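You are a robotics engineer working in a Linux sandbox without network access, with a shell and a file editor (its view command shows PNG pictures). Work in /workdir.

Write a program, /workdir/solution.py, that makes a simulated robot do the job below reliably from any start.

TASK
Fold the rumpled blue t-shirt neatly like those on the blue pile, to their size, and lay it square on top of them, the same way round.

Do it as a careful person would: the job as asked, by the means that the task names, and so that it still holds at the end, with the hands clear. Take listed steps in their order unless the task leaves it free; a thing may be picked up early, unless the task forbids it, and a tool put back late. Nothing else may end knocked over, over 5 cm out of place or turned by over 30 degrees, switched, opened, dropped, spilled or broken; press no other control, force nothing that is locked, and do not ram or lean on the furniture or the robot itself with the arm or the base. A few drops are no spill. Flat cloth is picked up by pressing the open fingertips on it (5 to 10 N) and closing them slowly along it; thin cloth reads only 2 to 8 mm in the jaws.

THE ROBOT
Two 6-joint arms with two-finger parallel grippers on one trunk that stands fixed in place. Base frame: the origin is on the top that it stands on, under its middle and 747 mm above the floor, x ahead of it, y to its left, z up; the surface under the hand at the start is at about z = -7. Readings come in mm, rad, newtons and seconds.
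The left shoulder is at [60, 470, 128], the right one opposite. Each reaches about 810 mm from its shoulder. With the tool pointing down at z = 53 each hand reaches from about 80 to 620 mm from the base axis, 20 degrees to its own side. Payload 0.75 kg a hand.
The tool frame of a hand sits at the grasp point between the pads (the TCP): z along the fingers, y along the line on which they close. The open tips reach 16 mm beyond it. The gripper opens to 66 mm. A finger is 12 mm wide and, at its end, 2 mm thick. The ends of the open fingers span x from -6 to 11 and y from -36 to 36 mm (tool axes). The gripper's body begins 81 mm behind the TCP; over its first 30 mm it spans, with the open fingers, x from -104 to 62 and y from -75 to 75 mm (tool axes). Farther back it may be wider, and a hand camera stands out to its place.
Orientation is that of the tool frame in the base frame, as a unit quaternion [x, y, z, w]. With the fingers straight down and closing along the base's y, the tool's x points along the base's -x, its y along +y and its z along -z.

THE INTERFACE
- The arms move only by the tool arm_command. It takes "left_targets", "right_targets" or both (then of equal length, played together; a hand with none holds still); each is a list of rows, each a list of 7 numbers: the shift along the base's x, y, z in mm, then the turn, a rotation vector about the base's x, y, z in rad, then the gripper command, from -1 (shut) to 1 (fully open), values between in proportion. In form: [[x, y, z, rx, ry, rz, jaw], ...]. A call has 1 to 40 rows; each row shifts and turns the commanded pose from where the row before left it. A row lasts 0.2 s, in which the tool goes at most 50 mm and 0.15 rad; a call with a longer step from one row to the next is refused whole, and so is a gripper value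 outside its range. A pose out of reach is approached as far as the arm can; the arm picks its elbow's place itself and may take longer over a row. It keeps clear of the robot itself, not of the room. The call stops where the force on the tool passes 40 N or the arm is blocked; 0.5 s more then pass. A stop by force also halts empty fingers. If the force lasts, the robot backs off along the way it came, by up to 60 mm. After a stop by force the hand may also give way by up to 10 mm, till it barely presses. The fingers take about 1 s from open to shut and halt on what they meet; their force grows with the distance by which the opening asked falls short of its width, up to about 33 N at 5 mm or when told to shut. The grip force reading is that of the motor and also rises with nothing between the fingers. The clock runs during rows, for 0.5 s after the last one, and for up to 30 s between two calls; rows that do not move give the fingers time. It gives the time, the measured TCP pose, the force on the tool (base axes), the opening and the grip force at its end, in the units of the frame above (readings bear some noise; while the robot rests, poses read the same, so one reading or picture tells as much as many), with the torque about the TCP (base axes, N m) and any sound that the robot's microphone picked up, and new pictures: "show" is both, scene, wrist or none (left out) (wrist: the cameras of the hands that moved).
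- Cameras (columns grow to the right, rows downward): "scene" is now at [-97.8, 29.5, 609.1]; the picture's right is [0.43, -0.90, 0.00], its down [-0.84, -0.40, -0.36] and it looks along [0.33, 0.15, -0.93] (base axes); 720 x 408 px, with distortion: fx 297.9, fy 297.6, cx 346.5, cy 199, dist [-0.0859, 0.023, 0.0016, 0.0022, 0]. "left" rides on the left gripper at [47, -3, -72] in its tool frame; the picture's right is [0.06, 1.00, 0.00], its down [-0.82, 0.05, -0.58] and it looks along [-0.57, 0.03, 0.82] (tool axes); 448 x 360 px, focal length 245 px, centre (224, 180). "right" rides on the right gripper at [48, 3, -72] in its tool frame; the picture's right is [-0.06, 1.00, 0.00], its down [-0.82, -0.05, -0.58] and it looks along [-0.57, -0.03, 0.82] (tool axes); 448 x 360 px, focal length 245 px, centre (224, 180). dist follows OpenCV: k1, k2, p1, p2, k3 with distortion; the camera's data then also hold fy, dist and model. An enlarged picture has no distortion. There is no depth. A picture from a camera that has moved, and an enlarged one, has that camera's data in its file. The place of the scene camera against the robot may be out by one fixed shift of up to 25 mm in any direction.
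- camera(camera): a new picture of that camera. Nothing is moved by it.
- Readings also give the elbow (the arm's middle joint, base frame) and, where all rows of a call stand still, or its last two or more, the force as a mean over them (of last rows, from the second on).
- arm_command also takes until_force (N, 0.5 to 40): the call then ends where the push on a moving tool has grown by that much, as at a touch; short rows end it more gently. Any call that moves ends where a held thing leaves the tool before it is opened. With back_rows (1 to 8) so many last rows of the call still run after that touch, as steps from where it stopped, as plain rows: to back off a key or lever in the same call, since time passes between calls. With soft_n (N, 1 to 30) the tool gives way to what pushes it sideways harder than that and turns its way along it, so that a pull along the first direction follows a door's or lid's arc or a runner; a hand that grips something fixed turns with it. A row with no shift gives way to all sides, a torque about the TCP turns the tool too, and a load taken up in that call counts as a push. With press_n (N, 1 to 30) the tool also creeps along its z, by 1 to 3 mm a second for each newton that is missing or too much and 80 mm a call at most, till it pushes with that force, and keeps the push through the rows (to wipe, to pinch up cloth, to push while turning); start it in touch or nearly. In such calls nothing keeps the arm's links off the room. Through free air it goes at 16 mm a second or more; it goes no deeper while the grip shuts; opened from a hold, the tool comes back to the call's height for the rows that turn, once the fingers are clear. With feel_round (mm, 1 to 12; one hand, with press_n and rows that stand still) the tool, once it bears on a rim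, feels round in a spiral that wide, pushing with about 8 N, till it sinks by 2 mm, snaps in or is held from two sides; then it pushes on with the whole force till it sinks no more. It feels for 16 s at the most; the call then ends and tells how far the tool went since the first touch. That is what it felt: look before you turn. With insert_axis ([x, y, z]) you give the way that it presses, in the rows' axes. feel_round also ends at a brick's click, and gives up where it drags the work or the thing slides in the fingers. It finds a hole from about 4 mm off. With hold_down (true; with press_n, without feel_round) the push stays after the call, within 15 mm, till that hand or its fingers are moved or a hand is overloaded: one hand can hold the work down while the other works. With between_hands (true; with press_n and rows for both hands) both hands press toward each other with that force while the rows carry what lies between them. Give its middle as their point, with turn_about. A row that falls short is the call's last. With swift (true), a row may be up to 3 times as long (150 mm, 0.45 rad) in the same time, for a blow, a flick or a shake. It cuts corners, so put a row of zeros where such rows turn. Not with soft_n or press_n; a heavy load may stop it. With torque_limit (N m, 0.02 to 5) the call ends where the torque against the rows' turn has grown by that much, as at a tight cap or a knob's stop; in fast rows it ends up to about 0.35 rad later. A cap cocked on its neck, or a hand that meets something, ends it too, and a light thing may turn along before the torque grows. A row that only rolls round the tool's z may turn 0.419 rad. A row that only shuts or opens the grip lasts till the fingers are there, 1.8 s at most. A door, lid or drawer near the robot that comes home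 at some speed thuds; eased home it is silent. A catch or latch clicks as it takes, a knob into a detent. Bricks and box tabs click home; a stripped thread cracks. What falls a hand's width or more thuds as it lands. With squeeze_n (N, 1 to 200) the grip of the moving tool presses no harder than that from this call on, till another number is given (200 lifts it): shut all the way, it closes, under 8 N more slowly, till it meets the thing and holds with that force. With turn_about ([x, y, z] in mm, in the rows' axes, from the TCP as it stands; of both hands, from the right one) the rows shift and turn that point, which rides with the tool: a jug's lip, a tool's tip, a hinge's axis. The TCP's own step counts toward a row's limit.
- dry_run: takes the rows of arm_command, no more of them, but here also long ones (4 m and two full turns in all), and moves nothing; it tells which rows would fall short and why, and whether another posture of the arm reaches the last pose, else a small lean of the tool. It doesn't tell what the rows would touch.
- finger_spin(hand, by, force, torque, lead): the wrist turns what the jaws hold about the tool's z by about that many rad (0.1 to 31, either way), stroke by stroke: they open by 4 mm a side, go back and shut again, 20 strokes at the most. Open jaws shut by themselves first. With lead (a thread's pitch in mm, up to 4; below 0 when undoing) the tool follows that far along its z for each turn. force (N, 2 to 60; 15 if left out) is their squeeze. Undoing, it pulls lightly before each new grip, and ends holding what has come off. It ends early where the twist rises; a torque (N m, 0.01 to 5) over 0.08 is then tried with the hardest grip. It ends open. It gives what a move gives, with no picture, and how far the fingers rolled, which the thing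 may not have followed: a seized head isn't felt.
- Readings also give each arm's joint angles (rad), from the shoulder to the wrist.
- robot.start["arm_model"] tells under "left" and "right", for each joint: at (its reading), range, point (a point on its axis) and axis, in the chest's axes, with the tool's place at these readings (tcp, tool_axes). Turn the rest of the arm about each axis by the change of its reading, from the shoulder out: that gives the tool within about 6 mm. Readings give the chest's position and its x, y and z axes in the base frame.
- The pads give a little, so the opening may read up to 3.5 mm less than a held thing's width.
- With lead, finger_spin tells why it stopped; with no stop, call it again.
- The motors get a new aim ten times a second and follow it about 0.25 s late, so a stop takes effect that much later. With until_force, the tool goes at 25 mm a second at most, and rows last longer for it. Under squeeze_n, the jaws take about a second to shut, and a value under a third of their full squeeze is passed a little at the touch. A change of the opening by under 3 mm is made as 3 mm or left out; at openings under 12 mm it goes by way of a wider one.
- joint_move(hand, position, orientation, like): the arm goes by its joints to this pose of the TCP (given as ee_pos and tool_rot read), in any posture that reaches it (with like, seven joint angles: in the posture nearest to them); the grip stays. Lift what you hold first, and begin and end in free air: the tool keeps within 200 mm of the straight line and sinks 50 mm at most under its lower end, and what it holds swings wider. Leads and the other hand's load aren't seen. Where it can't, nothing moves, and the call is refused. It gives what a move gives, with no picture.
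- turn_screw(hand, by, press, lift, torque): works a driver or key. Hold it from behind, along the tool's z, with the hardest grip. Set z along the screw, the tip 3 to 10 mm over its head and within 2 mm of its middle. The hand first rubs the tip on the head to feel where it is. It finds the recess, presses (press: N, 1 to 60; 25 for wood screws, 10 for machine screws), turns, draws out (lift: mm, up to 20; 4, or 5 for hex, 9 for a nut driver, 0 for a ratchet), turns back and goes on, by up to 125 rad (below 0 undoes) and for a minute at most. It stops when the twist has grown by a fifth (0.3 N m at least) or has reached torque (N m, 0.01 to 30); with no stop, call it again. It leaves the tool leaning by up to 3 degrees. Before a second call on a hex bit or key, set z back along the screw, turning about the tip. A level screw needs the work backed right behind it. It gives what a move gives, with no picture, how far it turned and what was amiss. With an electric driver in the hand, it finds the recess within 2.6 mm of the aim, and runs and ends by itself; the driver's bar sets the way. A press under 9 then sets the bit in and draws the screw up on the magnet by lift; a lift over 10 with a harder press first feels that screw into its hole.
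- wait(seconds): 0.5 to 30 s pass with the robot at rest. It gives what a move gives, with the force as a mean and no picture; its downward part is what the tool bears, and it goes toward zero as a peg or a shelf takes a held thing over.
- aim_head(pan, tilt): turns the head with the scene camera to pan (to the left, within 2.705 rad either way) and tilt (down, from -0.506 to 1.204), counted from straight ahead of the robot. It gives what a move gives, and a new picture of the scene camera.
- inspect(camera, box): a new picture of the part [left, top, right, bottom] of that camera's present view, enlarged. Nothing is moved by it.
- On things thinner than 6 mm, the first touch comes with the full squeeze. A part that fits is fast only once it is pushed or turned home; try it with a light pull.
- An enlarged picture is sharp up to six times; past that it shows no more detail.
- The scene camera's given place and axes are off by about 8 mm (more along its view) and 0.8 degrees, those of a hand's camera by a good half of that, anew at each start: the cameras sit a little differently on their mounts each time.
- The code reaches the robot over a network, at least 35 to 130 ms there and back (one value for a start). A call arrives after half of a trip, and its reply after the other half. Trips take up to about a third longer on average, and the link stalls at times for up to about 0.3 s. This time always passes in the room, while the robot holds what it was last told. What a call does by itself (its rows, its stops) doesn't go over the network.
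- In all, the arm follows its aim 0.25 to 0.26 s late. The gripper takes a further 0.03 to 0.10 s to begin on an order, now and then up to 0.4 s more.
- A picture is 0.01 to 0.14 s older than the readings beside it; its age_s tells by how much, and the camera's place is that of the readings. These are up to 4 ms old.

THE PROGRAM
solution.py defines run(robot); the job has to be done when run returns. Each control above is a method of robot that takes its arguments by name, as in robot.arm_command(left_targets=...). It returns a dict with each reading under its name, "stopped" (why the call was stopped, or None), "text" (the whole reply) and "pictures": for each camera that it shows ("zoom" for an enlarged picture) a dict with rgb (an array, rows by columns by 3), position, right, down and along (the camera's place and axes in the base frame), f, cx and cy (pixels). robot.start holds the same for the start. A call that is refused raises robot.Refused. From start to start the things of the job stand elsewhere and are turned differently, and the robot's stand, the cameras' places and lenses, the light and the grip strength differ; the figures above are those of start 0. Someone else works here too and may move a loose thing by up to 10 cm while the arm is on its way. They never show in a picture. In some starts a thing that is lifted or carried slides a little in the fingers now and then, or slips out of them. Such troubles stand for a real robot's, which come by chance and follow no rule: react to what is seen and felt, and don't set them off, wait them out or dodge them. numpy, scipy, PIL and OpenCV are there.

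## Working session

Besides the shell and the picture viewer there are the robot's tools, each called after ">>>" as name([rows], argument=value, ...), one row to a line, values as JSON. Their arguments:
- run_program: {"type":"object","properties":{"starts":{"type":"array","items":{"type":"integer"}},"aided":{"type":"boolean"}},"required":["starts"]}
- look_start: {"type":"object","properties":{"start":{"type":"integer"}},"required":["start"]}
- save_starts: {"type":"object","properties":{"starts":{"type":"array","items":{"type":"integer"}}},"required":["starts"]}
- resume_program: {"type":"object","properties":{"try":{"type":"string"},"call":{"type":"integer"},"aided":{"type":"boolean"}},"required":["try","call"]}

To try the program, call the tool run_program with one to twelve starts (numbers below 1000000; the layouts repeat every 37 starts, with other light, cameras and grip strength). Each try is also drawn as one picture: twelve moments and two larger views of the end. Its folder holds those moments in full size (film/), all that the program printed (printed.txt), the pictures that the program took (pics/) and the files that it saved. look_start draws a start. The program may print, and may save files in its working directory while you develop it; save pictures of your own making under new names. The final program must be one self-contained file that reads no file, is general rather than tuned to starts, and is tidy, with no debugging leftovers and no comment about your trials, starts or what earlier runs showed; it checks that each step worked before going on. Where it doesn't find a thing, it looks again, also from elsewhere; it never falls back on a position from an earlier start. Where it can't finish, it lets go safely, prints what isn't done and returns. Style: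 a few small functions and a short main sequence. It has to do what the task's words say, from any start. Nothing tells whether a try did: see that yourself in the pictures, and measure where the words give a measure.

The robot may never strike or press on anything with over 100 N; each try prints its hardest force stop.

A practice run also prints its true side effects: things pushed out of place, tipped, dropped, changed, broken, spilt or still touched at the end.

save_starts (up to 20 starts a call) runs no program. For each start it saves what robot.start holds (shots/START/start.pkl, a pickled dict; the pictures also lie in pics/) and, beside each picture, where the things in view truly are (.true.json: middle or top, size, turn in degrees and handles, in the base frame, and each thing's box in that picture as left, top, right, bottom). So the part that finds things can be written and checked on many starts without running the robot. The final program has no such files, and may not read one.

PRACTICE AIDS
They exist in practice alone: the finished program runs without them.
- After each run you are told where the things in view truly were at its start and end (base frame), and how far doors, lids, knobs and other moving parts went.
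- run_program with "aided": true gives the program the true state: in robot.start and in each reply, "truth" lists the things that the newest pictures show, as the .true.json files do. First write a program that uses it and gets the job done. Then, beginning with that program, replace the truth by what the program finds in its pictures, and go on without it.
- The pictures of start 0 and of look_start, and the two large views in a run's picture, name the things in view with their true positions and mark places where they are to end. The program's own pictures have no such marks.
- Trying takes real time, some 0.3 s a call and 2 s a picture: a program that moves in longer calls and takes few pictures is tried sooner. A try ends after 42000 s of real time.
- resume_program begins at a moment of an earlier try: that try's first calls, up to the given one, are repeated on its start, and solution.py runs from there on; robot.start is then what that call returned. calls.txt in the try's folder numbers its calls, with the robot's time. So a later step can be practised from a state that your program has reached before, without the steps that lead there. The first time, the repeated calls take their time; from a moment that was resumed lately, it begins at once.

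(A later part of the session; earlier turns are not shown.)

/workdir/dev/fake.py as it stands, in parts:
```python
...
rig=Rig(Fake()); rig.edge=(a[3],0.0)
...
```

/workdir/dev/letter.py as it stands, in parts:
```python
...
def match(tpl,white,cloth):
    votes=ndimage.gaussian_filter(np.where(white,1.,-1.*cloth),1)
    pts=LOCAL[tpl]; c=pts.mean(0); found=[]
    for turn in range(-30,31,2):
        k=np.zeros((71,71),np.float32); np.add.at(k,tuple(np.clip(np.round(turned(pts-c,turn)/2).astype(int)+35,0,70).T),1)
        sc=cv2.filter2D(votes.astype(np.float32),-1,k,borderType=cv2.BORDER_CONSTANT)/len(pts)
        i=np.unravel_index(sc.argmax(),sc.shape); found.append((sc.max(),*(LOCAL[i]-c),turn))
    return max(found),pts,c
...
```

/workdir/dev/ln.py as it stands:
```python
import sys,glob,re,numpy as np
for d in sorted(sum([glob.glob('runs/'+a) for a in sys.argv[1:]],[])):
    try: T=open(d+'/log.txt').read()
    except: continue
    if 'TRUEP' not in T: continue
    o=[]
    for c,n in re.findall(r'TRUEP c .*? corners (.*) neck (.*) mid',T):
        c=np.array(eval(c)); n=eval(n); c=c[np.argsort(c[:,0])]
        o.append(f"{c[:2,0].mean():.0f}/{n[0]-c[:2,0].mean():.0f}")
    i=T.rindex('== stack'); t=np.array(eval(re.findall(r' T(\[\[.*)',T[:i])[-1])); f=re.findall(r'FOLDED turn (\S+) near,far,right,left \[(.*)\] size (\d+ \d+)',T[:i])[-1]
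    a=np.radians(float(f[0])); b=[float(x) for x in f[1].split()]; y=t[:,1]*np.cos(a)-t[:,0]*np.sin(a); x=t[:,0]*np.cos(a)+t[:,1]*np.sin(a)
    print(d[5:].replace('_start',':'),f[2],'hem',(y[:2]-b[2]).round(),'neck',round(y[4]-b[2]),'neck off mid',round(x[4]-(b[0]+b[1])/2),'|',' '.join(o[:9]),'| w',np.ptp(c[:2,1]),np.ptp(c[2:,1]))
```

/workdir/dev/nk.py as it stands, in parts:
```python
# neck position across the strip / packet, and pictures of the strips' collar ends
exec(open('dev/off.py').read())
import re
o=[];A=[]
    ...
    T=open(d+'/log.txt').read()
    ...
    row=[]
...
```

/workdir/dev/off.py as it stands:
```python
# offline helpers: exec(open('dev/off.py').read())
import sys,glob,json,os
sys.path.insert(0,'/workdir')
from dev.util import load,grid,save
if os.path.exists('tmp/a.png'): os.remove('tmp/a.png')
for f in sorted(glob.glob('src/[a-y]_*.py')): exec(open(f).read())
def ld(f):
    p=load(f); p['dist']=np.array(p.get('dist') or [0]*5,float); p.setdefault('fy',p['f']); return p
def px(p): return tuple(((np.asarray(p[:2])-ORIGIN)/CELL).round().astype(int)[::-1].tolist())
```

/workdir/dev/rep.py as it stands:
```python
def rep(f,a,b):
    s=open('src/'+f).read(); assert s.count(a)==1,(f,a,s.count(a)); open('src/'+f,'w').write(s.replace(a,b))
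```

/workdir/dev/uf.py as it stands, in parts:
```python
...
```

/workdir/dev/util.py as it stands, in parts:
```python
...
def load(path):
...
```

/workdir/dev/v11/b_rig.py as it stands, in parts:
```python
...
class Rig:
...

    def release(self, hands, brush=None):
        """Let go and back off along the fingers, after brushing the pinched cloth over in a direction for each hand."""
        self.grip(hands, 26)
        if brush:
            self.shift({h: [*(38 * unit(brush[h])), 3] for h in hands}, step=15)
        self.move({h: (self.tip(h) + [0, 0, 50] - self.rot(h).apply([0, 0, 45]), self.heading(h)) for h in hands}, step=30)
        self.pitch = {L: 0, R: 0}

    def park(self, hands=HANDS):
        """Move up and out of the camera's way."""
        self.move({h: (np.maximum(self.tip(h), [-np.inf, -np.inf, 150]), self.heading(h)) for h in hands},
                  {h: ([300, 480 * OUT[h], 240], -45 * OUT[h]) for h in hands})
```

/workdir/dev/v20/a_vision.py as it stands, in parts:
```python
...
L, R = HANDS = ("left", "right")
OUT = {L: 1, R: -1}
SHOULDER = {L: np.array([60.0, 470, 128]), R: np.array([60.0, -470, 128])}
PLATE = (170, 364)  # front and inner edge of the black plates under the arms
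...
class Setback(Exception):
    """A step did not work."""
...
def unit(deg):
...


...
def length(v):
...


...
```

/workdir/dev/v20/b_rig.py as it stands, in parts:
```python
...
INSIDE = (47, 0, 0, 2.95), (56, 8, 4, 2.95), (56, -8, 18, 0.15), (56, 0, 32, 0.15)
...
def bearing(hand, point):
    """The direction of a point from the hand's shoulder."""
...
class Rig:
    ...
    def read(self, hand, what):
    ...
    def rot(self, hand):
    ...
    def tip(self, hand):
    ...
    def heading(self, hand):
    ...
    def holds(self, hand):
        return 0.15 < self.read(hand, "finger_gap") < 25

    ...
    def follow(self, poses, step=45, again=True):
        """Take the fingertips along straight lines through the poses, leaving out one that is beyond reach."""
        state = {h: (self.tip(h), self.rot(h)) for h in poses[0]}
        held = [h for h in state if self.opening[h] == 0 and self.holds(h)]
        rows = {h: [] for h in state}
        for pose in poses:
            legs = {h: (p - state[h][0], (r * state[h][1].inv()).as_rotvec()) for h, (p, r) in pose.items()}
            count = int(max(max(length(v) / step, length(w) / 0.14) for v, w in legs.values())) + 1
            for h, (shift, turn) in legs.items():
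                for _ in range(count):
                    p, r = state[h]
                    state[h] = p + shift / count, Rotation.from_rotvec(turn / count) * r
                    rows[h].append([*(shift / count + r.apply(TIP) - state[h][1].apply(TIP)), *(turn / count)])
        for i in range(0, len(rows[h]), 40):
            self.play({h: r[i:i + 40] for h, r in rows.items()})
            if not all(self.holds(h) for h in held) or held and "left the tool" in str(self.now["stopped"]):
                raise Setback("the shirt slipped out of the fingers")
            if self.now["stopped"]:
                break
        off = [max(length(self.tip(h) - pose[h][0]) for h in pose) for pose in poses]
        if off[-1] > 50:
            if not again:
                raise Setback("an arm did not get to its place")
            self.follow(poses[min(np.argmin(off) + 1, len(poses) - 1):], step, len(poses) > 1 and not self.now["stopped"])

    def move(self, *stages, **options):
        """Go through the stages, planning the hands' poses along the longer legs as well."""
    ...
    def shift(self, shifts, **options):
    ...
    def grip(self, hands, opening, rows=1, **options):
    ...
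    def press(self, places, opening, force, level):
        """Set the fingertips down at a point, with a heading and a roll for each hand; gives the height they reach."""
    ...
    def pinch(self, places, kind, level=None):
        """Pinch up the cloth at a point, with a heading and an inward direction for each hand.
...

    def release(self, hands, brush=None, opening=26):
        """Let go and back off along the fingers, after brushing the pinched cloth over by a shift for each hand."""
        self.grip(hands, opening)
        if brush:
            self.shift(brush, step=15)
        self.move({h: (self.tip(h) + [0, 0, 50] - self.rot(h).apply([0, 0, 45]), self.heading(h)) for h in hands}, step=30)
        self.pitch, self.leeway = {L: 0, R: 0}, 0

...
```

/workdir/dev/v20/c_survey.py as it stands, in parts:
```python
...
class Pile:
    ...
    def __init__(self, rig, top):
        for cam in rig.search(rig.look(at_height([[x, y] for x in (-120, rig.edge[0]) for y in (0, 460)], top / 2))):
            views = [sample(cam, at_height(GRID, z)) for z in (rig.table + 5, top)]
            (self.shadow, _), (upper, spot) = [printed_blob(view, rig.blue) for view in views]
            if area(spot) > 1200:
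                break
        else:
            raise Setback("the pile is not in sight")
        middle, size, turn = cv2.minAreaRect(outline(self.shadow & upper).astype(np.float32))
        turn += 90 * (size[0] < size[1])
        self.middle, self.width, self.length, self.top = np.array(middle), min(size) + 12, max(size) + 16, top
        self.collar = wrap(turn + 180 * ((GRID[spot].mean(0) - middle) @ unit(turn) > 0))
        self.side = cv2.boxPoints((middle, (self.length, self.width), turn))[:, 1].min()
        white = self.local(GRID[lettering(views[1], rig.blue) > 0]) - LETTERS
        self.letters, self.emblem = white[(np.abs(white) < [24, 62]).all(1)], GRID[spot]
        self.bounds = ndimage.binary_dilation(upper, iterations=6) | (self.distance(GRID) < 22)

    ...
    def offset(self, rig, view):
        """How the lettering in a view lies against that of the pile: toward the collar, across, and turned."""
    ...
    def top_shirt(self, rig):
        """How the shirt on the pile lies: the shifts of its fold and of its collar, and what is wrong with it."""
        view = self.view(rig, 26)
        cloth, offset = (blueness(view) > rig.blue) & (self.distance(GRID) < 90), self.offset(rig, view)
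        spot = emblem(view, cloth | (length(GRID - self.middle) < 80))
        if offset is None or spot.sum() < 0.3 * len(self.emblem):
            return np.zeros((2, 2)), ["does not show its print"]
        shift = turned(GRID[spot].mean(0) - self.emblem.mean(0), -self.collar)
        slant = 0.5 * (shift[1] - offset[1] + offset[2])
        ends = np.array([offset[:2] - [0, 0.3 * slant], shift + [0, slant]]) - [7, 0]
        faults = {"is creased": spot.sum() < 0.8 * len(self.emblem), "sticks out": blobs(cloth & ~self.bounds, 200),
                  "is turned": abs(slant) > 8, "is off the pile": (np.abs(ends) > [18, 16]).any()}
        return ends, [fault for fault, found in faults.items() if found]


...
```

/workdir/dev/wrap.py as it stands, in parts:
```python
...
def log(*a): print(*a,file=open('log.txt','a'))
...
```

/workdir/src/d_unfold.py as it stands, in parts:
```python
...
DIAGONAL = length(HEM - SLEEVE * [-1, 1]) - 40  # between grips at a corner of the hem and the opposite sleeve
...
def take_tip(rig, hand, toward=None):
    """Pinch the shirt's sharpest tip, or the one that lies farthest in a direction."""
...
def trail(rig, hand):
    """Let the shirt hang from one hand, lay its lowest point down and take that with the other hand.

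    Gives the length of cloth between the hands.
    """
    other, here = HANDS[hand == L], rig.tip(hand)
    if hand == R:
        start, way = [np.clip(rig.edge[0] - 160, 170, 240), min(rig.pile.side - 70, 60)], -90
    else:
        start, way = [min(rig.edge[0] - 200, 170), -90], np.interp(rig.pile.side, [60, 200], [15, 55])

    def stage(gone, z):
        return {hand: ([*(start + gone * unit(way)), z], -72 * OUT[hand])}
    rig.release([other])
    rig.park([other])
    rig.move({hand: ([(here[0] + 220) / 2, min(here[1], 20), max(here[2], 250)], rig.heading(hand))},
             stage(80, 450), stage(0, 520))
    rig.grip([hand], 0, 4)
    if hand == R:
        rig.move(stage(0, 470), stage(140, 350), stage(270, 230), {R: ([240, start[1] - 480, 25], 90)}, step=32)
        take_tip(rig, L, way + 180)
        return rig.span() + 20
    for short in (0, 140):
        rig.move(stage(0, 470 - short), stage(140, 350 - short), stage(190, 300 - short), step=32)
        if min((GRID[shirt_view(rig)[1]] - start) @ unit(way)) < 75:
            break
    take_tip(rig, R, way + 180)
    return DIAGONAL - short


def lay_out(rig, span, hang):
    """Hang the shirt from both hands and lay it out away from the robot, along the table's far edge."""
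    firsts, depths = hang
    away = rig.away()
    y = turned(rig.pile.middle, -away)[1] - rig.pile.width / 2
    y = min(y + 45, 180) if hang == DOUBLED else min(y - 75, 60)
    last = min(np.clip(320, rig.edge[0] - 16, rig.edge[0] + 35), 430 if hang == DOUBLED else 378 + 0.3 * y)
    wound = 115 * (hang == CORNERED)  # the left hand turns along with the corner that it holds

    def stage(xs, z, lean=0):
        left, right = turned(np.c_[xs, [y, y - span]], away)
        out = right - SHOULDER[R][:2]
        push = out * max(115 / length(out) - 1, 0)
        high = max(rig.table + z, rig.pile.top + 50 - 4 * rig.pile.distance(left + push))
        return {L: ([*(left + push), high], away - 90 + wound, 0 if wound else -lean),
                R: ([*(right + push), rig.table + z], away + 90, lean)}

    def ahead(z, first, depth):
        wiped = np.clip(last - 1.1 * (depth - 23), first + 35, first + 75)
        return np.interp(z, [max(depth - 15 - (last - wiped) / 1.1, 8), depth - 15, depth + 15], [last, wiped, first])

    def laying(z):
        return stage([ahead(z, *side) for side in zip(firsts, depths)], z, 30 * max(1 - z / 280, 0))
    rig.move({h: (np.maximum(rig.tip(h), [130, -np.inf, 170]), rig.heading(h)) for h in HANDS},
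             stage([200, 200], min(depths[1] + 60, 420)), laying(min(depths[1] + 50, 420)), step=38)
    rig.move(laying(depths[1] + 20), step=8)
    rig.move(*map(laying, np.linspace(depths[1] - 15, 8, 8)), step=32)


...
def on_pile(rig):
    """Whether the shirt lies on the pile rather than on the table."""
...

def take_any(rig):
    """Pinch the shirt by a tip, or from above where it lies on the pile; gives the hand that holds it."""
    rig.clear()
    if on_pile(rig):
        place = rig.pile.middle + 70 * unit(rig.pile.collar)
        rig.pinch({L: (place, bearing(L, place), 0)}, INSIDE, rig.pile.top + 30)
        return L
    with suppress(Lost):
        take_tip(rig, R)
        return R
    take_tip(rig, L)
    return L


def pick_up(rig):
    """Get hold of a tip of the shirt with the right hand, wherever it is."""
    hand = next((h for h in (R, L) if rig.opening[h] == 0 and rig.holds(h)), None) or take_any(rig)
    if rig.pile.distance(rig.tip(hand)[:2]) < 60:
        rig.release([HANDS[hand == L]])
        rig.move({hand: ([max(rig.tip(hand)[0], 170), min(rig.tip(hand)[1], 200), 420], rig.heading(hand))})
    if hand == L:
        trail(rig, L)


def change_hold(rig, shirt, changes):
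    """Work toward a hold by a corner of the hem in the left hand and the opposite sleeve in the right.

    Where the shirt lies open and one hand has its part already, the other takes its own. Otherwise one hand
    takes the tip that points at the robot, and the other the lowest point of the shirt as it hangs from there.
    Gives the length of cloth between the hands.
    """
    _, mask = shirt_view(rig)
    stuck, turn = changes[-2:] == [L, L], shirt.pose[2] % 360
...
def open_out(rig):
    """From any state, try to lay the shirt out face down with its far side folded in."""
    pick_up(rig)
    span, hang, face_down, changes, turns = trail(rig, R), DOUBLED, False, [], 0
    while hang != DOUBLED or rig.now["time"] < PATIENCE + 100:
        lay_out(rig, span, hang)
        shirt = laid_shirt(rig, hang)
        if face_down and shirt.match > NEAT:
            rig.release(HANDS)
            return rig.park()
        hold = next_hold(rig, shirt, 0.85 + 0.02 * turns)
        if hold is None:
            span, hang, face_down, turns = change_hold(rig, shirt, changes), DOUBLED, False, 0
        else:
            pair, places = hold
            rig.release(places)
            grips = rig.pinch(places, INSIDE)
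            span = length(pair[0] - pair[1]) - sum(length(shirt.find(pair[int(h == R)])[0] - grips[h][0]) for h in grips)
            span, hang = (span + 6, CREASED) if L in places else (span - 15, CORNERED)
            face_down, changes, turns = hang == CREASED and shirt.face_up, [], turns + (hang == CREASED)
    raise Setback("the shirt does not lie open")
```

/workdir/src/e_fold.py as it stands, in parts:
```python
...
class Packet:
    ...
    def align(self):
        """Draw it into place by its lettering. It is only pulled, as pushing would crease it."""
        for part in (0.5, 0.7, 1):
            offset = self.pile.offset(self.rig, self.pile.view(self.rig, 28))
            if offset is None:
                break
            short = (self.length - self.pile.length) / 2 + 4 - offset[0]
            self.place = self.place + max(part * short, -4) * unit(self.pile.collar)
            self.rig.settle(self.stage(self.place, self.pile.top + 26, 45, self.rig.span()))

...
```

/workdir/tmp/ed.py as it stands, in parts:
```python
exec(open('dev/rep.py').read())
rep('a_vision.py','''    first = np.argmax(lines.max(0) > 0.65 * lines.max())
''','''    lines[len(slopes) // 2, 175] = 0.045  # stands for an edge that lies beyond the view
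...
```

```bash
cd /workdir && cat dev/rect.py; grep -n -B8 -A3 "TRUEP" dev/*.py dev/*.txt 2>/dev/null | grep -v "brief\|cmp\|lat.py\|nk.py\|ln.py\|pf.py" | cut -c1-330 | head -30; ls shots | head -3; python3 - <<'E'
import json,glob
f=sorted(glob.glob('/workdir/shots/*/pics/*scene*.true.json'))[0]; print(json.dumps(json.load(open(f)))[:1800])
E
```

```text
# usage: rect.py px cols run... -> last zoom picture rectified at pile top + 12, true pile outline drawn
exec(open('dev/off.py').read())
import pickle,json
n=int(sys.argv[1]); o=[]
for d in sorted(sum([glob.glob('runs/'+x) for x in sys.argv[3:]],[])):
    if 'DONE' not in open(d+'/log.txt').read(): continue
    f=sorted(glob.glob(d+'/pics/*zoom*.png'))[-1]; st=pickle.load(open(d+'/state.pkl','rb')); P=st['pile']
    r=Rig.__new__(Rig); r.error=st['error']; r.mirror=st['mirror']; c=json.load(open(f[:-3]+'json')); c['rgb']=cv2.imread(f)[...,::-1]; cam=r.camera(c)
    t=np.linspace(-150,150,n); g=at_height(P['middle']+turned(np.stack(np.meshgrid(t,t,indexing='ij'),-1),P['collar']),P['top']+14)
    im=np.ascontiguousarray((255*(np.nan_to_num(sample(cam,g))/255)**.75).astype(np.uint8)); q=lambda v:int((v+150)/300*n)
    for a in (-114.5,114.5):
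        for b in(-94.5,94.5): cv2.drawMarker(im,(q(b),q(a)),(255,0,0),0,int(50*n/300))
    cv2.putText(im,d[5:].replace('_start',':'),(3,12),0,.4,(255,255,0),1); o.append(im)
save('tmp/a.png',grid(o,int(sys.argv[2])))
--
--
dev/fe.py-8-def finals(pats):
dev/fe.py-9-  for d in sorted(sum([glob.glob('runs/'+x) for x in pats],[])):
dev/fe.py-10-    s=open(d+'/log.txt').read(); m=re.search(r'stack.park.move #(\d+)',s)
dev/fe.py-11-    if not m: continue
dev/fe.py-12-    k=int(m[1]); k0=int(re.findall(r'fold_half.park.move #(\d+)',s[:m.start()])[-1])
dev/fe.py-13-    c=[int(l.split()[0].strip(':.')) for l in open(d+'/calls.txt') if 'inspect' in l]; fs=sorted(glob.glob(d+'/pics/*_zoom.png'))
dev/fe.py-14-    if len(c)!=len(fs): print(d,len(c),len(fs)); continue
dev/fe.py-15-    F=dict(zip(c,fs)); st=pickle.load(open(d+'/state.pkl','rb')); rig=FR(st); rig.f=F[k0+2]; rig.pile=Pile(rig,st['pile']['top']); v0=rig.pile.view(rig,0); rig.f=F[k+1]
dev/fe.py:16:    yield d,rig,v0,re.search(r'TRUEP (.*)',s[m.start():])
dev/fe.py-17-if __name__=='__main__':
dev/fe.py-18-  for d,rig,v0,t in finals(sys.argv[1:]):
dev/fe.py-19-    P=rig.pile; e0=P.local(GRID[printed_blob(v0,rig.blue)[1]].mean(0)); v=P.view(rig,24); sp=printed_blob(v,rig.blue)[1]; o=P.offset(rig,v)
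--
--
--
dev/place.py-8-            t=[t for t in j if 'folded' in t['name'] and 'own_corners' not in t]
dev/place.py-9-            if t:
dev/place.py-10-                t=max(t,key=lambda t:t['centre'][2])
dev/place.py-11-                if t['centre'][2]>38: return t
dev/place.py-12-for d in sorted(sum([glob.glob('runs/'+a) for a in sys.argv[1:]],[])):
dev/place.py-13-    s=open(d+'/log.txt').read()
dev/place.py-14-    if '== stack' not in s: continue
dev/place.py-15-    st=pickle.load(open(d+'/state.pkl','rb')); P=st['pile']; mid,col=P['middle'],P['collar']; err=''
dev/place.py:16:    m=re.findall(r'TRUEPILE (.*)',s); t=eval(m[-1]) if m else piletruth(int(d.split('start')[1]))
dev/place.py-17-    if t: c=np.array(t['centre'][:2])*st['mirror'][:2]; err=turned(mid-c,-col).round(); mid=c
dev/place.py-18-    ls=[l for l in s[s.rindex('== stack'):].split('\n') if ' T[' in l]
dev/place.py-19-    def pts(l): return turned(np.array(eval(l[l.index(' T[')+2:]))[:,:2]-mid,-col).round().astype(int)
--
0
1
10
{"time_s": 0.0, "things": [{"name": "rumpled blue t-shirt", "centre": [189.0, 171.0, 18.0], "corners": [[110.0, 109.0, 24.0], [264.0, 58.0, 0.0], [249.0, 269.0, 0.0], [90.0, 232.0, -2.0]], "top_z": 66.0, "own_corners": [[205.0, 160.0, -6.0], [186.0, 224.0, -6.0], [173.0, 264.0, -2.0], [236.0, 83.0, -6.0]], "lies_open": 0.24, "neck": [217.0, 282.0, -6.0], "box": [291, 122, 406, 204]}, {"name": "folded blue t-shirt", "centre": [135.0, -229.0, 45.0], "size": [189.0, 229.0, 21.0], "yaw": -93.0, "tilt": 0, "foot_top_z": [34.0, 55.0], "box": [463, 197, 575, 330]}, {"name": "folded blue t-shirt", "centre": [148.0, -231.0, 23.0], "size": [189.0, 229.0, 21.0], "yaw": -92.0, "tilt": 0, "foot_top_z": [11.0, 36.0], "box": [461, 199, 491, 298]}, {"name": "folded blue t-shirt", "centre": [139.0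, -227.0, 3.0], "size": [189.0, 229.0, 21.0], "yaw": -94.0, "tilt": 0, "foot_top_z": [-10.0, 15.0], "box": [452, 203, 533, 328]}]}
```

```bash
cd /workdir && python3 - <<'E'
import glob,cv2,numpy as np
d='runs/069_start334'
c=[int(l.split()[0].strip(':.')) for l in open(d+'/calls.txt') if 'inspect' in l]; fs=sorted(glob.glob(d+'/pics/*_zoom.png')); F=dict(zip(c,fs))
k=[n for n in c if 85<n<157]; print(k)
ims=[cv2.imread(F[n]) for n in k]
ims=[cv2.resize(i,(int(260*i.shape[1]/i.shape[0]),260),interpolation=cv2.INTER_AREA) for i in (ims[2],ims[-7],ims[-5],ims[-2])]
cv2.imwrite('tmp/a.png',np.hstack(ims))
E
```

```text
[86, 91, 100, 107, 108, 120, 122, 124, 137, 145, 153, 155, 156]
```

View /workdir/tmp/a.png

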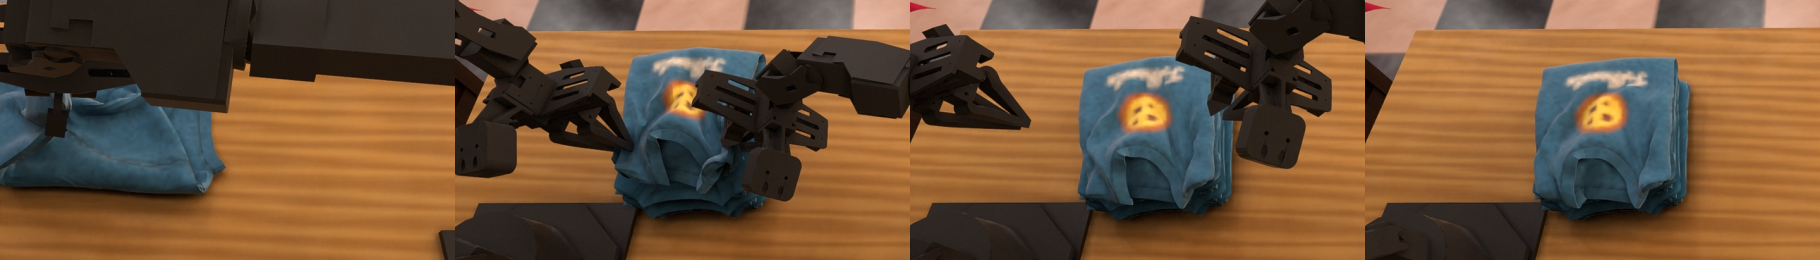

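```bash
cd /workdir && cp -r src dev/v21 && python3 - <<'E'
exec(open('dev/rep.py').read())
s=open('src/b_rig.py').read()
i=s.index('    def release(self')
s=s[:i]+'''    def release(self, hands, brush=None):
        """Let go and back off along the fingers, after brushing the pinched cloth over by a shift for each hand."""
        self.grip(hands, 26)
        if brush:
            self.shift(brush, step=15)
        self.move({h: (self.tip(h) + [0, 0, 50] - self.rot(h).apply([0, 0, 45]), self.heading(h)) for h in hands}, step=30)

    def park(self, hands=HANDS):
        """Move up and out of the camera's way; an arm that is stuck at its limits goes by its joints."""
        self.pitch, self.leeway = {L: 0, R: 0}, 0
        try:
            self.move({h: (np.maximum(self.tip(h), [-np.inf, -np.inf, 150]), self.heading(h)) for h in hands},
                      {h: (PARKED[h], -45 * OUT[h]) for h in hands})
        except Setback:
            for name in map(self.name, hands):
                self.now.update(self.robot.joint_move(hand=name, position=PARKED[name], orientation=[0, 1, 0, 0],
                                                      like=[0, -0.3, 0, 1.8, 0, 1.7, 0]))

    def withdraw(self, hands=HANDS):
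        """Let go with the hands that are not parked yet, and park them."""
        hands = [h for h in hands if length(self.tip(h) - PARKED[h]) > 60]
        if hands:
            with suppress(Setback):
                self.release(hands)
            self.park(hands)

    def clear(self):
        """Set down what is held, in the middle of the table, and take the hands out of the way."""
        holder = next((h for h in HANDS if self.holds(h)), None)
        if holder:
            self.withdraw([OTHER[holder]])
            x, y, _ = self.tip(holder)
            with suppress(Setback):
                self.move({holder: ([max(x, 170), min(y, 200), 420], self.heading(holder))},
                          *[{holder: ([min(self.edge[0] - 150, 220), -110, z], -72 * OUT[holder])} for z in (450, 50)])
        self.withdraw()
'''
open('src/b_rig.py','w').write(s)
rep('b_rig.py','''        return 0.15 < self.read(hand, "finger_gap") < 25''','''        return self.opening[hand] == 0 and 0.15 < self.read(hand, "finger_gap") < 25''')
rep('b_rig.py','[h for h in state if self.opening[h] == 0 and self.holds(h)]','[h for h in state if self.holds(h)]')
rep('a_vision.py','OUT = {L: 1, R: -1}\n','OUT, OTHER = {L: 1, R: -1}, {L: R, R: L}\nPARKED = {L: [300, 480, 240], R: [300, -480, 240]}\n')
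rep('d_unfold.py','    other, here = HANDS[hand == L], rig.tip(hand)\n','    here = rig.tip(hand)\n')
rep('d_unfold.py','    rig.release([other])\n    rig.park([other])\n','    rig.withdraw([OTHER[hand]])\n')
rep('d_unfold.py','''< 75:
            break
    take_tip(rig, R, way + 180)
    return DIAGONAL - short
''','''< 75:
            take_tip(rig, R, way + 180)
            return DIAGONAL - short
    raise Setback("the shirt hangs in a bunch")
''')
rep('d_unfold.py','rig.edge[0] + 35)','rig.edge[0] + 15)')
s=open('src/d_unfold.py').read()
i,j=s.index('def take_any'),s.index('def change_hold')
s=s[:i]+'''def pick_up(rig):
    """Get hold of a tip of the shirt with the right hand, wherever it is."""
    rig.clear()
    if on_pile(rig):
        place = rig.pile.middle + 70 * unit(rig.pile.collar)
        rig.pinch({L: (place, bearing(L, place), 0)}, INSIDE, rig.pile.top + 30)
        rig.clear()
    try:
        take_tip(rig, R)
    except Lost:
        take_tip(rig, L)
        trail(rig, L)


'''+s[j:]
open('src/d_unfold.py','w').write(s)
rep('d_unfold.py','            rig.release(HANDS)\n            return rig.park()\n','            return rig.withdraw()\n')
rep('e_fold.py','    rig.release(HANDS)\n    rig.park()\n','    rig.withdraw()\n')
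rep('c_survey.py',']) - [7, 0]',']) + [-4, 4]')
rep('c_survey.py','upper, iterations=6','upper, iterations=10')
rep('e_fold.py','/ 2 + 4 - offset[0]','/ 2 + 1 - offset[0]')
E
grep -n "take_any\|holds\|opening=" dev/log*.py dev/mk.py dev/fake.py dev/h*.py 2>/dev/null | cut -c1-160
# how often did the left trail end with the lowest point nearer than 115 mm to the hand, and did it work?
python3 - <<'E'
import glob,re,numpy as np
for d in sorted(glob.glob('runs/06[4-9]_*')):
    L=open(d+'/log.txt').read().split('\n'); last=None
    for l in L:
        m=re.match(r'\S*trail.move #(\d+).*?\|l \[(-?\d+),(-?\d+),(-?\d+)\]',l)
        if m: last=np.array(m.groups(),float)
        m=re.match(r'pinch.press.settle #(\d+).*?\|r \[(-?\d+),(-?\d+),(-?\d+)\]',l)
        if m and last is not None:
            p=np.array(m.groups(),float)
            if p[0]-last[0]<7 and last[3]<200: print(d[5:],int(p[0]),int(np.hypot(*(p-last)[1:3])),end='; ')
            last=None
E
```

```text
dev/fake.py:51:print('lay'); rig.opening={L:0,R:0}
064_start197 103 153; 067_start274 57 215; 068_start302 202 167; 069_start334 199 96; 069_start334 243 154; 069_start337 56 197; 
```

```bash
cd /workdir && python3 - <<'E'
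exec(open('dev/rep.py').read())
rep('b_rig.py','''joints."""
        self.pitch, self.leeway = {L: 0, R: 0}, 0
''','''joints."""
''')
rep('b_rig.py','''        holder = next(''','''        self.pitch, self.leeway = {L: 0, R: 0}, 0
        holder = next(''')
E
cat dev/mk.py | cut -c1-220; python3 dev/uf.py '067_*' '068_*' '069_*' 2>/dev/null | cut -c1-200 | head -40
```

```text
# usage: mk.py dev/jN.py [run call]  -> solution.py = src/[a-y]_*.py + dev/wrap.py + job (+ saved survey state for resuming)
import sys,glob,zlib,base64
s=''.join(open(f).read() for f in sorted(glob.glob('src/[a-y]_*.py')))+open('dev/wrap.py').read()+open(sys.argv[1]).read()
if len(sys.argv)>2:
    import re
    st={}
    for run,n in zip(sys.argv[2::2],sys.argv[3::2]):
        t=float(re.search(r'#%s t([\d.]+)'%n,open(f'runs/{run}/log.txt').read())[1])
        st[t]=(base64.b64encode(zlib.compress(open(f'runs/{run}/state.pkl','rb').read())),int(n))
    print(list(st)); s+='\nSTATE=%r\n'%st
compile(s,'s','exec'); open('solution.py','w').write(s)
067_start254 35:.95/133u/67>C 46:.95/189d/87>P 58:.96/185u/79>P 70:.95/187d/79>ok
067_start259 34:.97/208d/65>r 47:.98/128u/73>C 58:.98/190d/98>P 69:.98/179u/88>P 80:.98/181d/82>ok
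067_start268 32:.95/203d/61>r 47:.95/127u/63>C 59:.95/184d/90>P 71:.94/182u/76>P 83:.96/184d/73>ok
067_start274 33:.87/274d/11>l 63:.89/29d/45>l 91:.96/203d/58>r 109:.98/129u/73>C 120:.99/180d/92>P 131:.96/178u/86>P 143:.97/179d/82>ok
067_start276 33:.97/138u/70>C 44:.94/193d/89>P 55:.96/186u/76>P 67:.98/187d/78>ok
067_start279 35:.88/229u/22>r 62:.97/41u/64>r 89:.98/122u/68>C 100:.97/178d/90>P 118:.97/162u/74>P 130:.98/170u/81>ok
067_start280 33:.97/133u/72>C 45:.96/190d/92>P 57:.97/183u/81>P 69:.98/184d/81>ok
067_start281 34:.84/87u/19>l 62:.99/130d/65>C 73:.92/177u/77>P 85:.93/181d/80>P 96:.96/182u/77>P 108:.9/189d/74>l 135:.95/207d/61>r 149:.84/65d/38>l 177:.87/198d/48>r !the shirt does not lie 204:.97/1
067_start284 32:.97/129u/72>C 43:.97/185d/92>P 55:.95/180u/85>P 66:.98/181d/83>ok
067_start287 32:.97/272d/67>l 45:.96/132u/62>C 56:.97/187d/91>P 68:.98/183u/81>P 80:.98/181d/84>ok
067_start290 32:.86/236u/19>l 60:.94/204d/45>r 75:.97/126d/61>C 86:.88/184u/77>P 98:.9/183d/68>P 115:.91/187u/69>l !the shirt slipped out  180:.83/191u/47>l 208:.86/290d/43>r 235:.91/44d/67>r 262:.96/
067_start293 35:.97/127u/68>C 46:.98/181d/95>P 58:.97/175u/85>P 70:.98/174d/80>ok
068_start297 36:.98/130u/69>C 48:.96/186d/91>P 61:.97/180u/84>P 73:.98/179d/84>ok
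068_start299 34:.97/130u/69>C 46:.97/188d/91>P 58:.97/184u/86>P 70:.97/183d/84>ok
068_start300 34:.83/174d/40>r 62:.95/266d/76>l 76:.91/140d/44>r 104:.97/265d/76>l 118:.79/22d/41>r 144:.96/134d/64>C 155:.94/190u/89>P 167:.94/181d/74>ok
068_start302 39:.97/127u/73>C 56:.97/189d/97>P 68:.96/180u/87>P 80:.97/182d/85>ok
068_start303 36:.84/167d/29>r 64:.96/132d/77>C 75:.96/181u/90>P 93:.96/172d/73>ok
068_start306 34:.97/133u/66>C 45:.96/189d/92>P 56:.96/180u/83>P 68:.98/178d/80>ok
068_start308 34:.96/126u/67>C 45:.95/181d/87>P 57:.97/176u/79>P 69:.95/178d/76>ok
068_start314 35:.98/45u/1>l 62:.97/277u/34>l 91:.83/130u/34>r 118:.92/160d/10>l 145:.95/269d/41>r 172:.61/318d/6>r 198:.94/207d/0>r !the shirt is not in si 236:.9/191u/36>r 263:.91/66d/36>r !the finge
068_start315 33:.89/144u/53>C !the fingers did not ca 87:.96/279d/53>l 112:.87/238d/12>l !the shirt is not in si 137:.93/145u/56>C 148:.94/199d/87>P 160:.94/197u/71>P 172:.91/199d/69>r 186:.94/138u/31
068_start320 44:.75/171u/27>r 70:.97/127d/57>C 81:.97/187u/92>P 93:.97/180d/85>ok
068_start331 35:.94/135u/68>C 47:.97/192d/95>P 59:.96/185u/85>P 71:.96/185d/83>ok
068_start332 34:.96/126u/76>C 46:.96/185d/95>P 58:.96/178u/84>P 70:.96/179d/83>ok
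069_start333 34:.96/193d/72>P 45:.96/182d/76>P 58:.97/184u/80>P 70:.96/182d/79>ok
069_start334 35:.98/129u/66>C 47:.95/185d/85>P 59:.97/178u/78>P 71:.97/181u/78>ok
069_start335 35:.97/128u/73>C 46:.95/184d/89>P 58:.97/182u/85>P 70:.97/181d/83>ok
069_start336 32:.96/132u/66>C 43:.96/188d/86>P 55:.96/185u/80>P 66:.95/185d/79>ok
069_start337 33:.89/338d/48>l 62:.91/265d/68>l 75:.97/210d/60>r 89:.96/128u/63>C 100:.97/188d/88>P 112:.97/177u/80>P 123:.97/181d/79>ok
069_start338 33:.97/134u/68>C 44:.95/192d/87>P 56:.97/187u/90>P 67:.98/189d/87>ok
069_start339 !the shirt slipped out  43:.88/109d/35>l 71:.97/39u/55>r 98:.98/271d/72>l 112:.97/132u/68>C 123:.98/187d/100>P 135:.98/181u/85>P 147:.99/179d/85>ok
069_start340 33:.79/172u/26>r 59:.97/132d/64>C 70:.96/184u/91>P 82:.96/180d/81>ok
069_start341 32:.95/140u/70>C 43:.95/193d/86>P 55:.96/187u/80>P 67:.96/188d/76>ok
069_start342 37:.91/209d/57>r 50:.95/127u/69>C 62:.97/186d/94>P 73:.98/179u/84>P 85:.98/178d/83>ok
069_start351 33:.75/91u/4>r !the shirt is not in si 77:.94/147u/41>r !the shirt is not in si 115:.9/142u/54>C !the fingers did not ca 170:.89/225d/39>l !the shirt is not in si 194:.89/226d/42>l !the s
069_start352 35:.94/132u/64>C 46:.95/192d/82>P 59:.96/186u/82>P 70:.96/184d/75>ok
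```

>>> run_program(starts=[343,344,345,346,347,348,349,350,353,354,355,356], aided=true)

```text
start 343: the program ran to its end; ended at 562 s after 283 calls; force stops 0; side effects: none; picture: runs/070_start343/film.png
truly, at the start (base frame, mm): rumpled blue t-shirt middle [165.0, -198.0, 18.0], its own corners (two of the hem, then the upper outer ends) [[148.0, -190.0, -7.0], [177.0, -251.0, -6.0], [196.0, -288.0, -2.0], [106.0, -119.0, -7.0]], the middle of its top edge [155.0, -313.0, -6.0], 24% lying open; folded blue t-shirt middle [198.0, 261.0, 44.0], turned 90.0 degrees; folded blue t-shirt middle [185.0, 262.0, 23.0], turned 91.0 degrees; folded blue t-shirt middle [193.0, 259.0, 2.0], turned 89.0 degrees
truly, at the end (base frame, mm): rumpled blue t-shirt middle [209.0, 242.0, 68.0], its own corners (two of the hem, then the upper outer ends) [[117.0, 202.0, 59.0], [148.0, 245.0, 64.0], [180.0, 212.0, 78.0], [189.0, 272.0, 66.0]], the middle of its top edge [102.0, 238.0, 56.0], 27% lying open; folded blue t-shirt middle [197.0, 261.0, 44.0], turned 90.0 degrees; folded blue t-shirt middle [184.0, 262.0, 23.0], turned 91.0 degrees; folded blue t-shirt middle [193.0, 259.0, 2.0], turned 89.0 degrees

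start 344: the program ran to its end; ended at 740 s after 410 calls; force stops 0; side effects: none; picture: runs/070_start344/film.png
truly, at the start (base frame, mm): rumpled blue t-shirt middle [253.0, -268.0, 23.0], its own corners (two of the hem, then the upper outer ends) [[235.0, -262.0, -1.0], [273.0, -317.0, -1.0], [297.0, -352.0, 3.0], [182.0, -199.0, -2.0]], the middle of its top edge [261.0, -382.0, -1.0], 24% lying open; folded blue t-shirt middle [205.0, 158.0, 49.0], turned 92.0 degrees; folded blue t-shirt middle [191.0, 158.0, 28.0], turned 93.0 degrees; folded blue t-shirt middle [200.0, 155.0, 7.0], turned 90.0 degrees
truly, at the end (base frame, mm): rumpled blue t-shirt middle [207.0, 145.0, 72.0], its own corners (two of the hem, then the upper outer ends) [[144.0, 121.0, 68.0], [127.0, 179.0, 61.0], [174.0, 91.0, 76.0], [160.0, 168.0, 69.0]], the middle of its top edge [94.0, 137.0, 62.0], 28% lying open; folded blue t-shirt middle [204.0, 153.0, 49.0], turned 90.0 degrees; folded blue t-shirt middle [193.0, 156.0, 28.0], turned 91.0 degrees; folded blue t-shirt middle [200.0, 155.0, 7.0], turned 90.0 degrees

start 345: the program ran to its end; ended at 653 s after 353 calls; force stops 0; side effects: none; picture: runs/070_start345/film.png
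truly, at the start (base frame, mm): rumpled blue t-shirt middle [153.0, -241.0, 25.0], its own corners (two of the hem, then the upper outer ends) [[135.0, -235.0, 0.0], [170.0, -292.0, 0.0], [192.0, -327.0, 4.0], [85.0, -169.0, 0.0]], the middle of its top edge [155.0, -356.0, 0.0], 24% lying open; folded blue t-shirt middle [155.0, 195.0, 51.0], turned 84.0 degrees; folded blue t-shirt middle [142.0, 198.0, 30.0], turned 85.0 degrees; folded blue t-shirt middle [150.0, 193.0, 9.0], turned 82.0 degrees
truly, at the end (base frame, mm): rumpled blue t-shirt middle [169.0, 170.0, 75.0], its own corners (two of the hem, then the upper outer ends) [[76.0, 153.0, 67.0], [93.0, 225.0, 75.0], [146.0, 119.0, 82.0], [159.0, 190.0, 66.0]], the middle of its top edge [58.0, 152.0, 73.0], 26% lying open; folded blue t-shirt middle [138.0, 183.0, 30.0], turned 85.0 degrees; folded blue t-shirt middle [143.0, 162.0, 51.0], turned 87.0 degrees

start 346: the program ran to its end; ended at 698 s after 352 calls; force stops 0; side effects: none; picture: runs/070_start346/film.png
truly, at the start (base frame, mm): rumpled blue t-shirt middle [238.0, -104.0, 18.0], its own corners (two of the hem, then the upper outer ends) [[220.0, -98.0, -6.0], [255.0, -155.0, -6.0], [278.0, -190.0, -2.0], [171.0, -32.0, -6.0]], the middle of its top edge [240.0, -219.0, -6.0], 24% lying open; folded blue t-shirt middle [172.0, 247.0, 45.0], turned 93.0 degrees; folded blue t-shirt middle [159.0, 247.0, 24.0], turned 94.0 degrees; folded blue t-shirt middle [168.0, 244.0, 3.0], turned 91.0 degrees
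truly, at the end (base frame, mm): rumpled blue t-shirt middle [231.0, -105.0, 25.0], its own corners (two of the hem, then the upper outer ends) [[245.0, -138.0, 82.0], [194.0, -166.0, 35.0], [292.0, -148.0, -4.0], [190.0, -107.0, -3.0]], the middle of its top edge [234.0, -156.0, -5.0], 16% lying open; folded blue t-shirt middle [172.0, 247.0, 45.0], turned 93.0 degrees; folded blue t-shirt middle [159.0, 247.0, 24.0], turned 94.0 degrees; folded blue t-shirt middle [168.0, 244.0, 3.0], turned 91.0 degrees

start 347: the program ran to its end; ended at 725 s after 369 calls; force stops 0; side effects: none; picture: runs/070_start347/film.png
truly, at the start (base frame, mm): rumpled blue t-shirt middle [255.0, -147.0, 20.0], its own corners (two of the hem, then the upper outer ends) [[242.0, -133.0, -4.0], [246.0, -199.0, -4.0], [249.0, -241.0, 0.0], [230.0, -51.0, -5.0]], the middle of its top edge [202.0, -249.0, -4.0], 24% lying open; folded blue t-shirt middle [257.0, 242.0, 47.0], turned 84.0 degrees; folded blue t-shirt middle [244.0, 244.0, 25.0], turned 85.0 degrees; folded blue t-shirt middle [252.0, 240.0, 5.0], turned 83.0 degrees
truly, at the end (base frame, mm): rumpled blue t-shirt middle [255.0, 237.0, 70.0], its own corners (two of the hem, then the upper outer ends) [[167.0, 237.0, 65.0], [162.0, 294.0, 58.0], [238.0, 199.0, 73.0], [242.0, 288.0, 67.0]], the middle of its top edge [148.0, 235.0, 60.0], 26% lying open; folded blue t-shirt middle [251.0, 235.0, 47.0], turned 88.0 degrees; folded blue t-shirt middle [239.0, 234.0, 25.0], turned 89.0 degrees; folded blue t-shirt middle [245.0, 231.0, 5.0], turned 86.0 degrees

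start 348: the program ran to its end; ended at 701 s after 382 calls; force stops 1, the hardest at 45 N; side effects: none; picture: runs/070_start348/film.png
truly, at the start (base frame, mm): rumpled blue t-shirt middle [181.0, -136.0, 25.0], its own corners (two of the hem, then the upper outer ends) [[166.0, -125.0, 0.0], [182.0, -190.0, 0.0], [192.0, -231.0, 4.0], [139.0, -47.0, 0.0]], the middle of its top edge [148.0, -247.0, 1.0], 24% lying open; folded blue t-shirt middle [163.0, 267.0, 51.0], turned 97.0 degrees; folded blue t-shirt middle [150.0, 266.0, 30.0], turned 98.0 degrees; folded blue t-shirt middle [159.0, 264.0, 9.0], turned 95.0 degrees
truly, at the end (base frame, mm): rumpled blue t-shirt middle [236.0, -120.0, 22.0], its own corners (two of the hem, then the upper outer ends) [[229.0, -91.0, 67.0], [194.0, -81.0, 8.0], [370.0, -85.0, 9.0], [271.0, -57.0, 14.0]], the middle of its top edge [211.0, -63.0, 6.0], 22% lying open; folded blue t-shirt middle [159.0, 263.0, 51.0], turned 90.0 degrees; folded blue t-shirt middle [149.0, 268.0, 30.0], turned 91.0 degrees; folded blue t-shirt middle [155.0, 265.0, 9.0], turned 89.0 degrees

start 349: the program ran to its end; ended at 287 s after 154 calls; force stops 0; side effects: none; picture: runs/070_start349/film.png
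truly, at the start (base frame, mm): rumpled blue t-shirt middle [224.0, -90.0, 21.0], its own corners (two of the hem, then the upper outer ends) [[210.0, -77.0, -3.0], [219.0, -143.0, -3.0], [226.0, -185.0, 1.0], [191.0, 3.0, -3.0]], the middle of its top edge [180.0, -196.0, -3.0], 24% lying open; folded blue t-shirt middle [175.0, 239.0, 48.0], turned 91.0 degrees; folded blue t-shirt middle [162.0, 240.0, 26.0], turned 92.0 degrees; folded blue t-shirt middle [171.0, 236.0, 6.0], turned 90.0 degrees
truly, at the end (base frame, mm): rumpled blue t-shirt middle [179.0, 247.0, 70.0], its own corners (two of the hem, then the upper outer ends) [[90.0, 222.0, 67.0], [95.0, 303.0, 64.0], [153.0, 194.0, 79.0], [141.0, 289.0, 63.0]], the middle of its top edge [64.0, 224.0, 59.0], 28% lying open; folded blue t-shirt middle [175.0, 239.0, 48.0], turned 91.0 degrees; folded blue t-shirt middle [162.0, 239.0, 26.0], turned 93.0 degrees; folded blue t-shirt middle [171.0, 236.0, 6.0], turned 90.0 degrees

start 350: the program ran to its end; ended at 271 s after 142 calls; force stops 0; side effects: none; picture: runs/070_start350/film.png
truly, at the start (base frame, mm): rumpled blue t-shirt middle [283.0, -221.0, 17.0], its own corners (two of the hem, then the upper outer ends) [[264.0, -224.0, -7.0], [321.0, -257.0, -7.0], [358.0, -278.0, -3.0], [189.0, -189.0, -8.0]], the middle of its top edge [339.0, -321.0, -7.0], 24% lying open; folded blue t-shirt middle [209.0, 201.0, 44.0], turned 95.0 degrees; folded blue t-shirt middle [196.0, 201.0, 22.0], turned 96.0 degrees; folded blue t-shirt middle [205.0, 198.0, 2.0], turned 93.0 degrees
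truly, at the end (base frame, mm): rumpled blue t-shirt middle [209.0, 194.0, 68.0], its own corners (two of the hem, then the upper outer ends) [[112.0, 145.0, 59.0], [152.0, 196.0, 68.0], [201.0, 140.0, 70.0], [190.0, 223.0, 59.0]], the middle of its top edge [130.0, 180.0, 67.0], 25% lying open; folded blue t-shirt middle [208.0, 201.0, 44.0], turned 95.0 degrees; folded blue t-shirt middle [196.0, 201.0, 22.0], turned 96.0 degrees; folded blue t-shirt middle [205.0, 199.0, 2.0], turned 93.0 degrees

start 353: the program ran to its end; ended at 735 s after 413 calls; force stops 0; side effects: shop shirt is still touched; picture: runs/070_start353/film.png
truly, at the start (base frame, mm): rumpled blue t-shirt middle [240.0, -166.0, 25.0], its own corners (two of the hem, then the upper outer ends) [[223.0, -156.0, 0.0], [248.0, -219.0, 0.0], [263.0, -258.0, 4.0], [186.0, -83.0, 0.0]], the middle of its top edge [222.0, -279.0, 0.0], 24% lying open; folded blue t-shirt middle [168.0, 249.0, 51.0], turned 91.0 degrees; folded blue t-shirt middle [155.0, 250.0, 30.0], turned 92.0 degrees; folded blue t-shirt middle [164.0, 246.0, 9.0], turned 90.0 degrees
truly, at the end (base frame, mm): rumpled blue t-shirt middle [284.0, -450.0, 86.0], its own corners (two of the hem, then the upper outer ends) [[200.0, -389.0, 1.0], [331.0, -351.0, 9.0], [182.0, -446.0, 0.0], [182.0, -499.0, 125.0]], the middle of its top edge [237.0, -464.0, 182.0], 23% lying open; folded blue t-shirt middle [167.0, 248.0, 51.0], turned 91.0 degrees; folded blue t-shirt middle [155.0, 249.0, 30.0], turned 92.0 degrees; folded blue t-shirt middle [163.0, 247.0, 9.0], turned 90.0 degrees

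start 354: the program ran to its end; ended at 676 s after 328 calls; force stops 1, the hardest at 46 N; side effects: none; picture: runs/070_start354/film.png
truly, at the start (base frame, mm): rumpled blue t-shirt middle [279.0, -72.0, 21.0], its own corners (two of the hem, then the upper outer ends) [[260.0, -68.0, -3.0], [304.0, -118.0, -3.0], [333.0, -150.0, 1.0], [200.0, -12.0, -4.0]], the middle of its top edge [301.0, -184.0, -3.0], 24% lying open; folded blue t-shirt middle [237.0, 298.0, 47.0], turned 93.0 degrees; folded blue t-shirt middle [224.0, 298.0, 26.0], turned 94.0 degrees; folded blue t-shirt middle [233.0, 295.0, 5.0], turned 91.0 degrees
truly, at the end (base frame, mm): rumpled blue t-shirt middle [226.0, 291.0, 72.0], its own corners (two of the hem, then the upper outer ends) [[140.0, 258.0, 66.0], [156.0, 276.0, 68.0], [213.0, 235.0, 74.0], [192.0, 345.0, 67.0]], the middle of its top edge [125.0, 266.0, 58.0], 24% lying open; folded blue t-shirt middle [234.0, 293.0, 47.0], turned 98.0 degrees; folded blue t-shirt middle [223.0, 291.0, 26.0], turned 97.0 degrees; folded blue t-shirt middle [230.0, 289.0, 5.0], turned 95.0 degrees

start 355: the program ran to its end; ended at 724 s after 377 calls; force stops 0; side effects: none; picture: runs/070_start355/film.png
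truly, at the start (base frame, mm): rumpled blue t-shirt middle [235.0, -209.0, 16.0], its own corners (two of the hem, then the upper outer ends) [[221.0, -196.0, -8.0], [228.0, -262.0, -8.0], [234.0, -304.0, -4.0], [205.0, -115.0, -9.0]], the middle of its top edge [188.0, -314.0, -8.0], 24% lying open; folded blue t-shirt middle [202.0, 172.0, 42.0], turned 90.0 degrees; folded blue t-shirt middle [189.0, 173.0, 21.0], turned 91.0 degrees
truly, at the end (base frame, mm): rumpled blue t-shirt middle [209.0, 167.0, 66.0], its own corners (two of the hem, then the upper outer ends) [[158.0, 143.0, 72.0], [129.0, 234.0, 56.0], [199.0, 123.0, 73.0], [176.0, 213.0, 63.0]], the middle of its top edge [86.0, 175.0, 55.0], 30% lying open; folded blue t-shirt middle [200.0, 167.0, 42.0], turned 88.0 degrees; folded blue t-shirt middle [189.0, 170.0, 21.0], turned 90.0 degrees; folded blue t-shirt middle [197.0, 169.0, 0.0], turned 89.0 degrees

start 356: the program ran to its end; ended at 339 s after 177 calls; force stops 0; side effects: none; picture: runs/070_start356/film.png
truly, at the start (base frame, mm): rumpled blue t-shirt middle [126.0, -220.0, 20.0], its own corners (two of the hem, then the upper outer ends) [[110.0, -211.0, -4.0], [135.0, -273.0, -4.0], [152.0, -312.0, 0.0], [71.0, -138.0, -4.0]], the middle of its top edge [111.0, -334.0, -4.0], 24% lying open; folded blue t-shirt middle [114.0, 224.0, 47.0], turned 96.0 degrees; folded blue t-shirt middle [101.0, 223.0, 25.0], turned 97.0 degrees; folded blue t-shirt middle [110.0, 221.0, 5.0], turned 95.0 degrees
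truly, at the end (base frame, mm): rumpled blue t-shirt middle [115.0, 217.0, 71.0], its own corners (two of the hem, then the upper outer ends) [[25.0, 186.0, 65.0], [24.0, 241.0, 64.0], [83.0, 180.0, 77.0], [103.0, 248.0, 65.0]], the middle of its top edge [14.0, 193.0, 63.0], 27% lying open; folded blue t-shirt middle [113.0, 225.0, 47.0], turned 96.0 degrees; folded blue t-shirt middle [100.0, 224.0, 25.0], turned 97.0 degrees; folded blue t-shirt middle [110.0, 222.0, 5.0], turned 95.0 degrees
```

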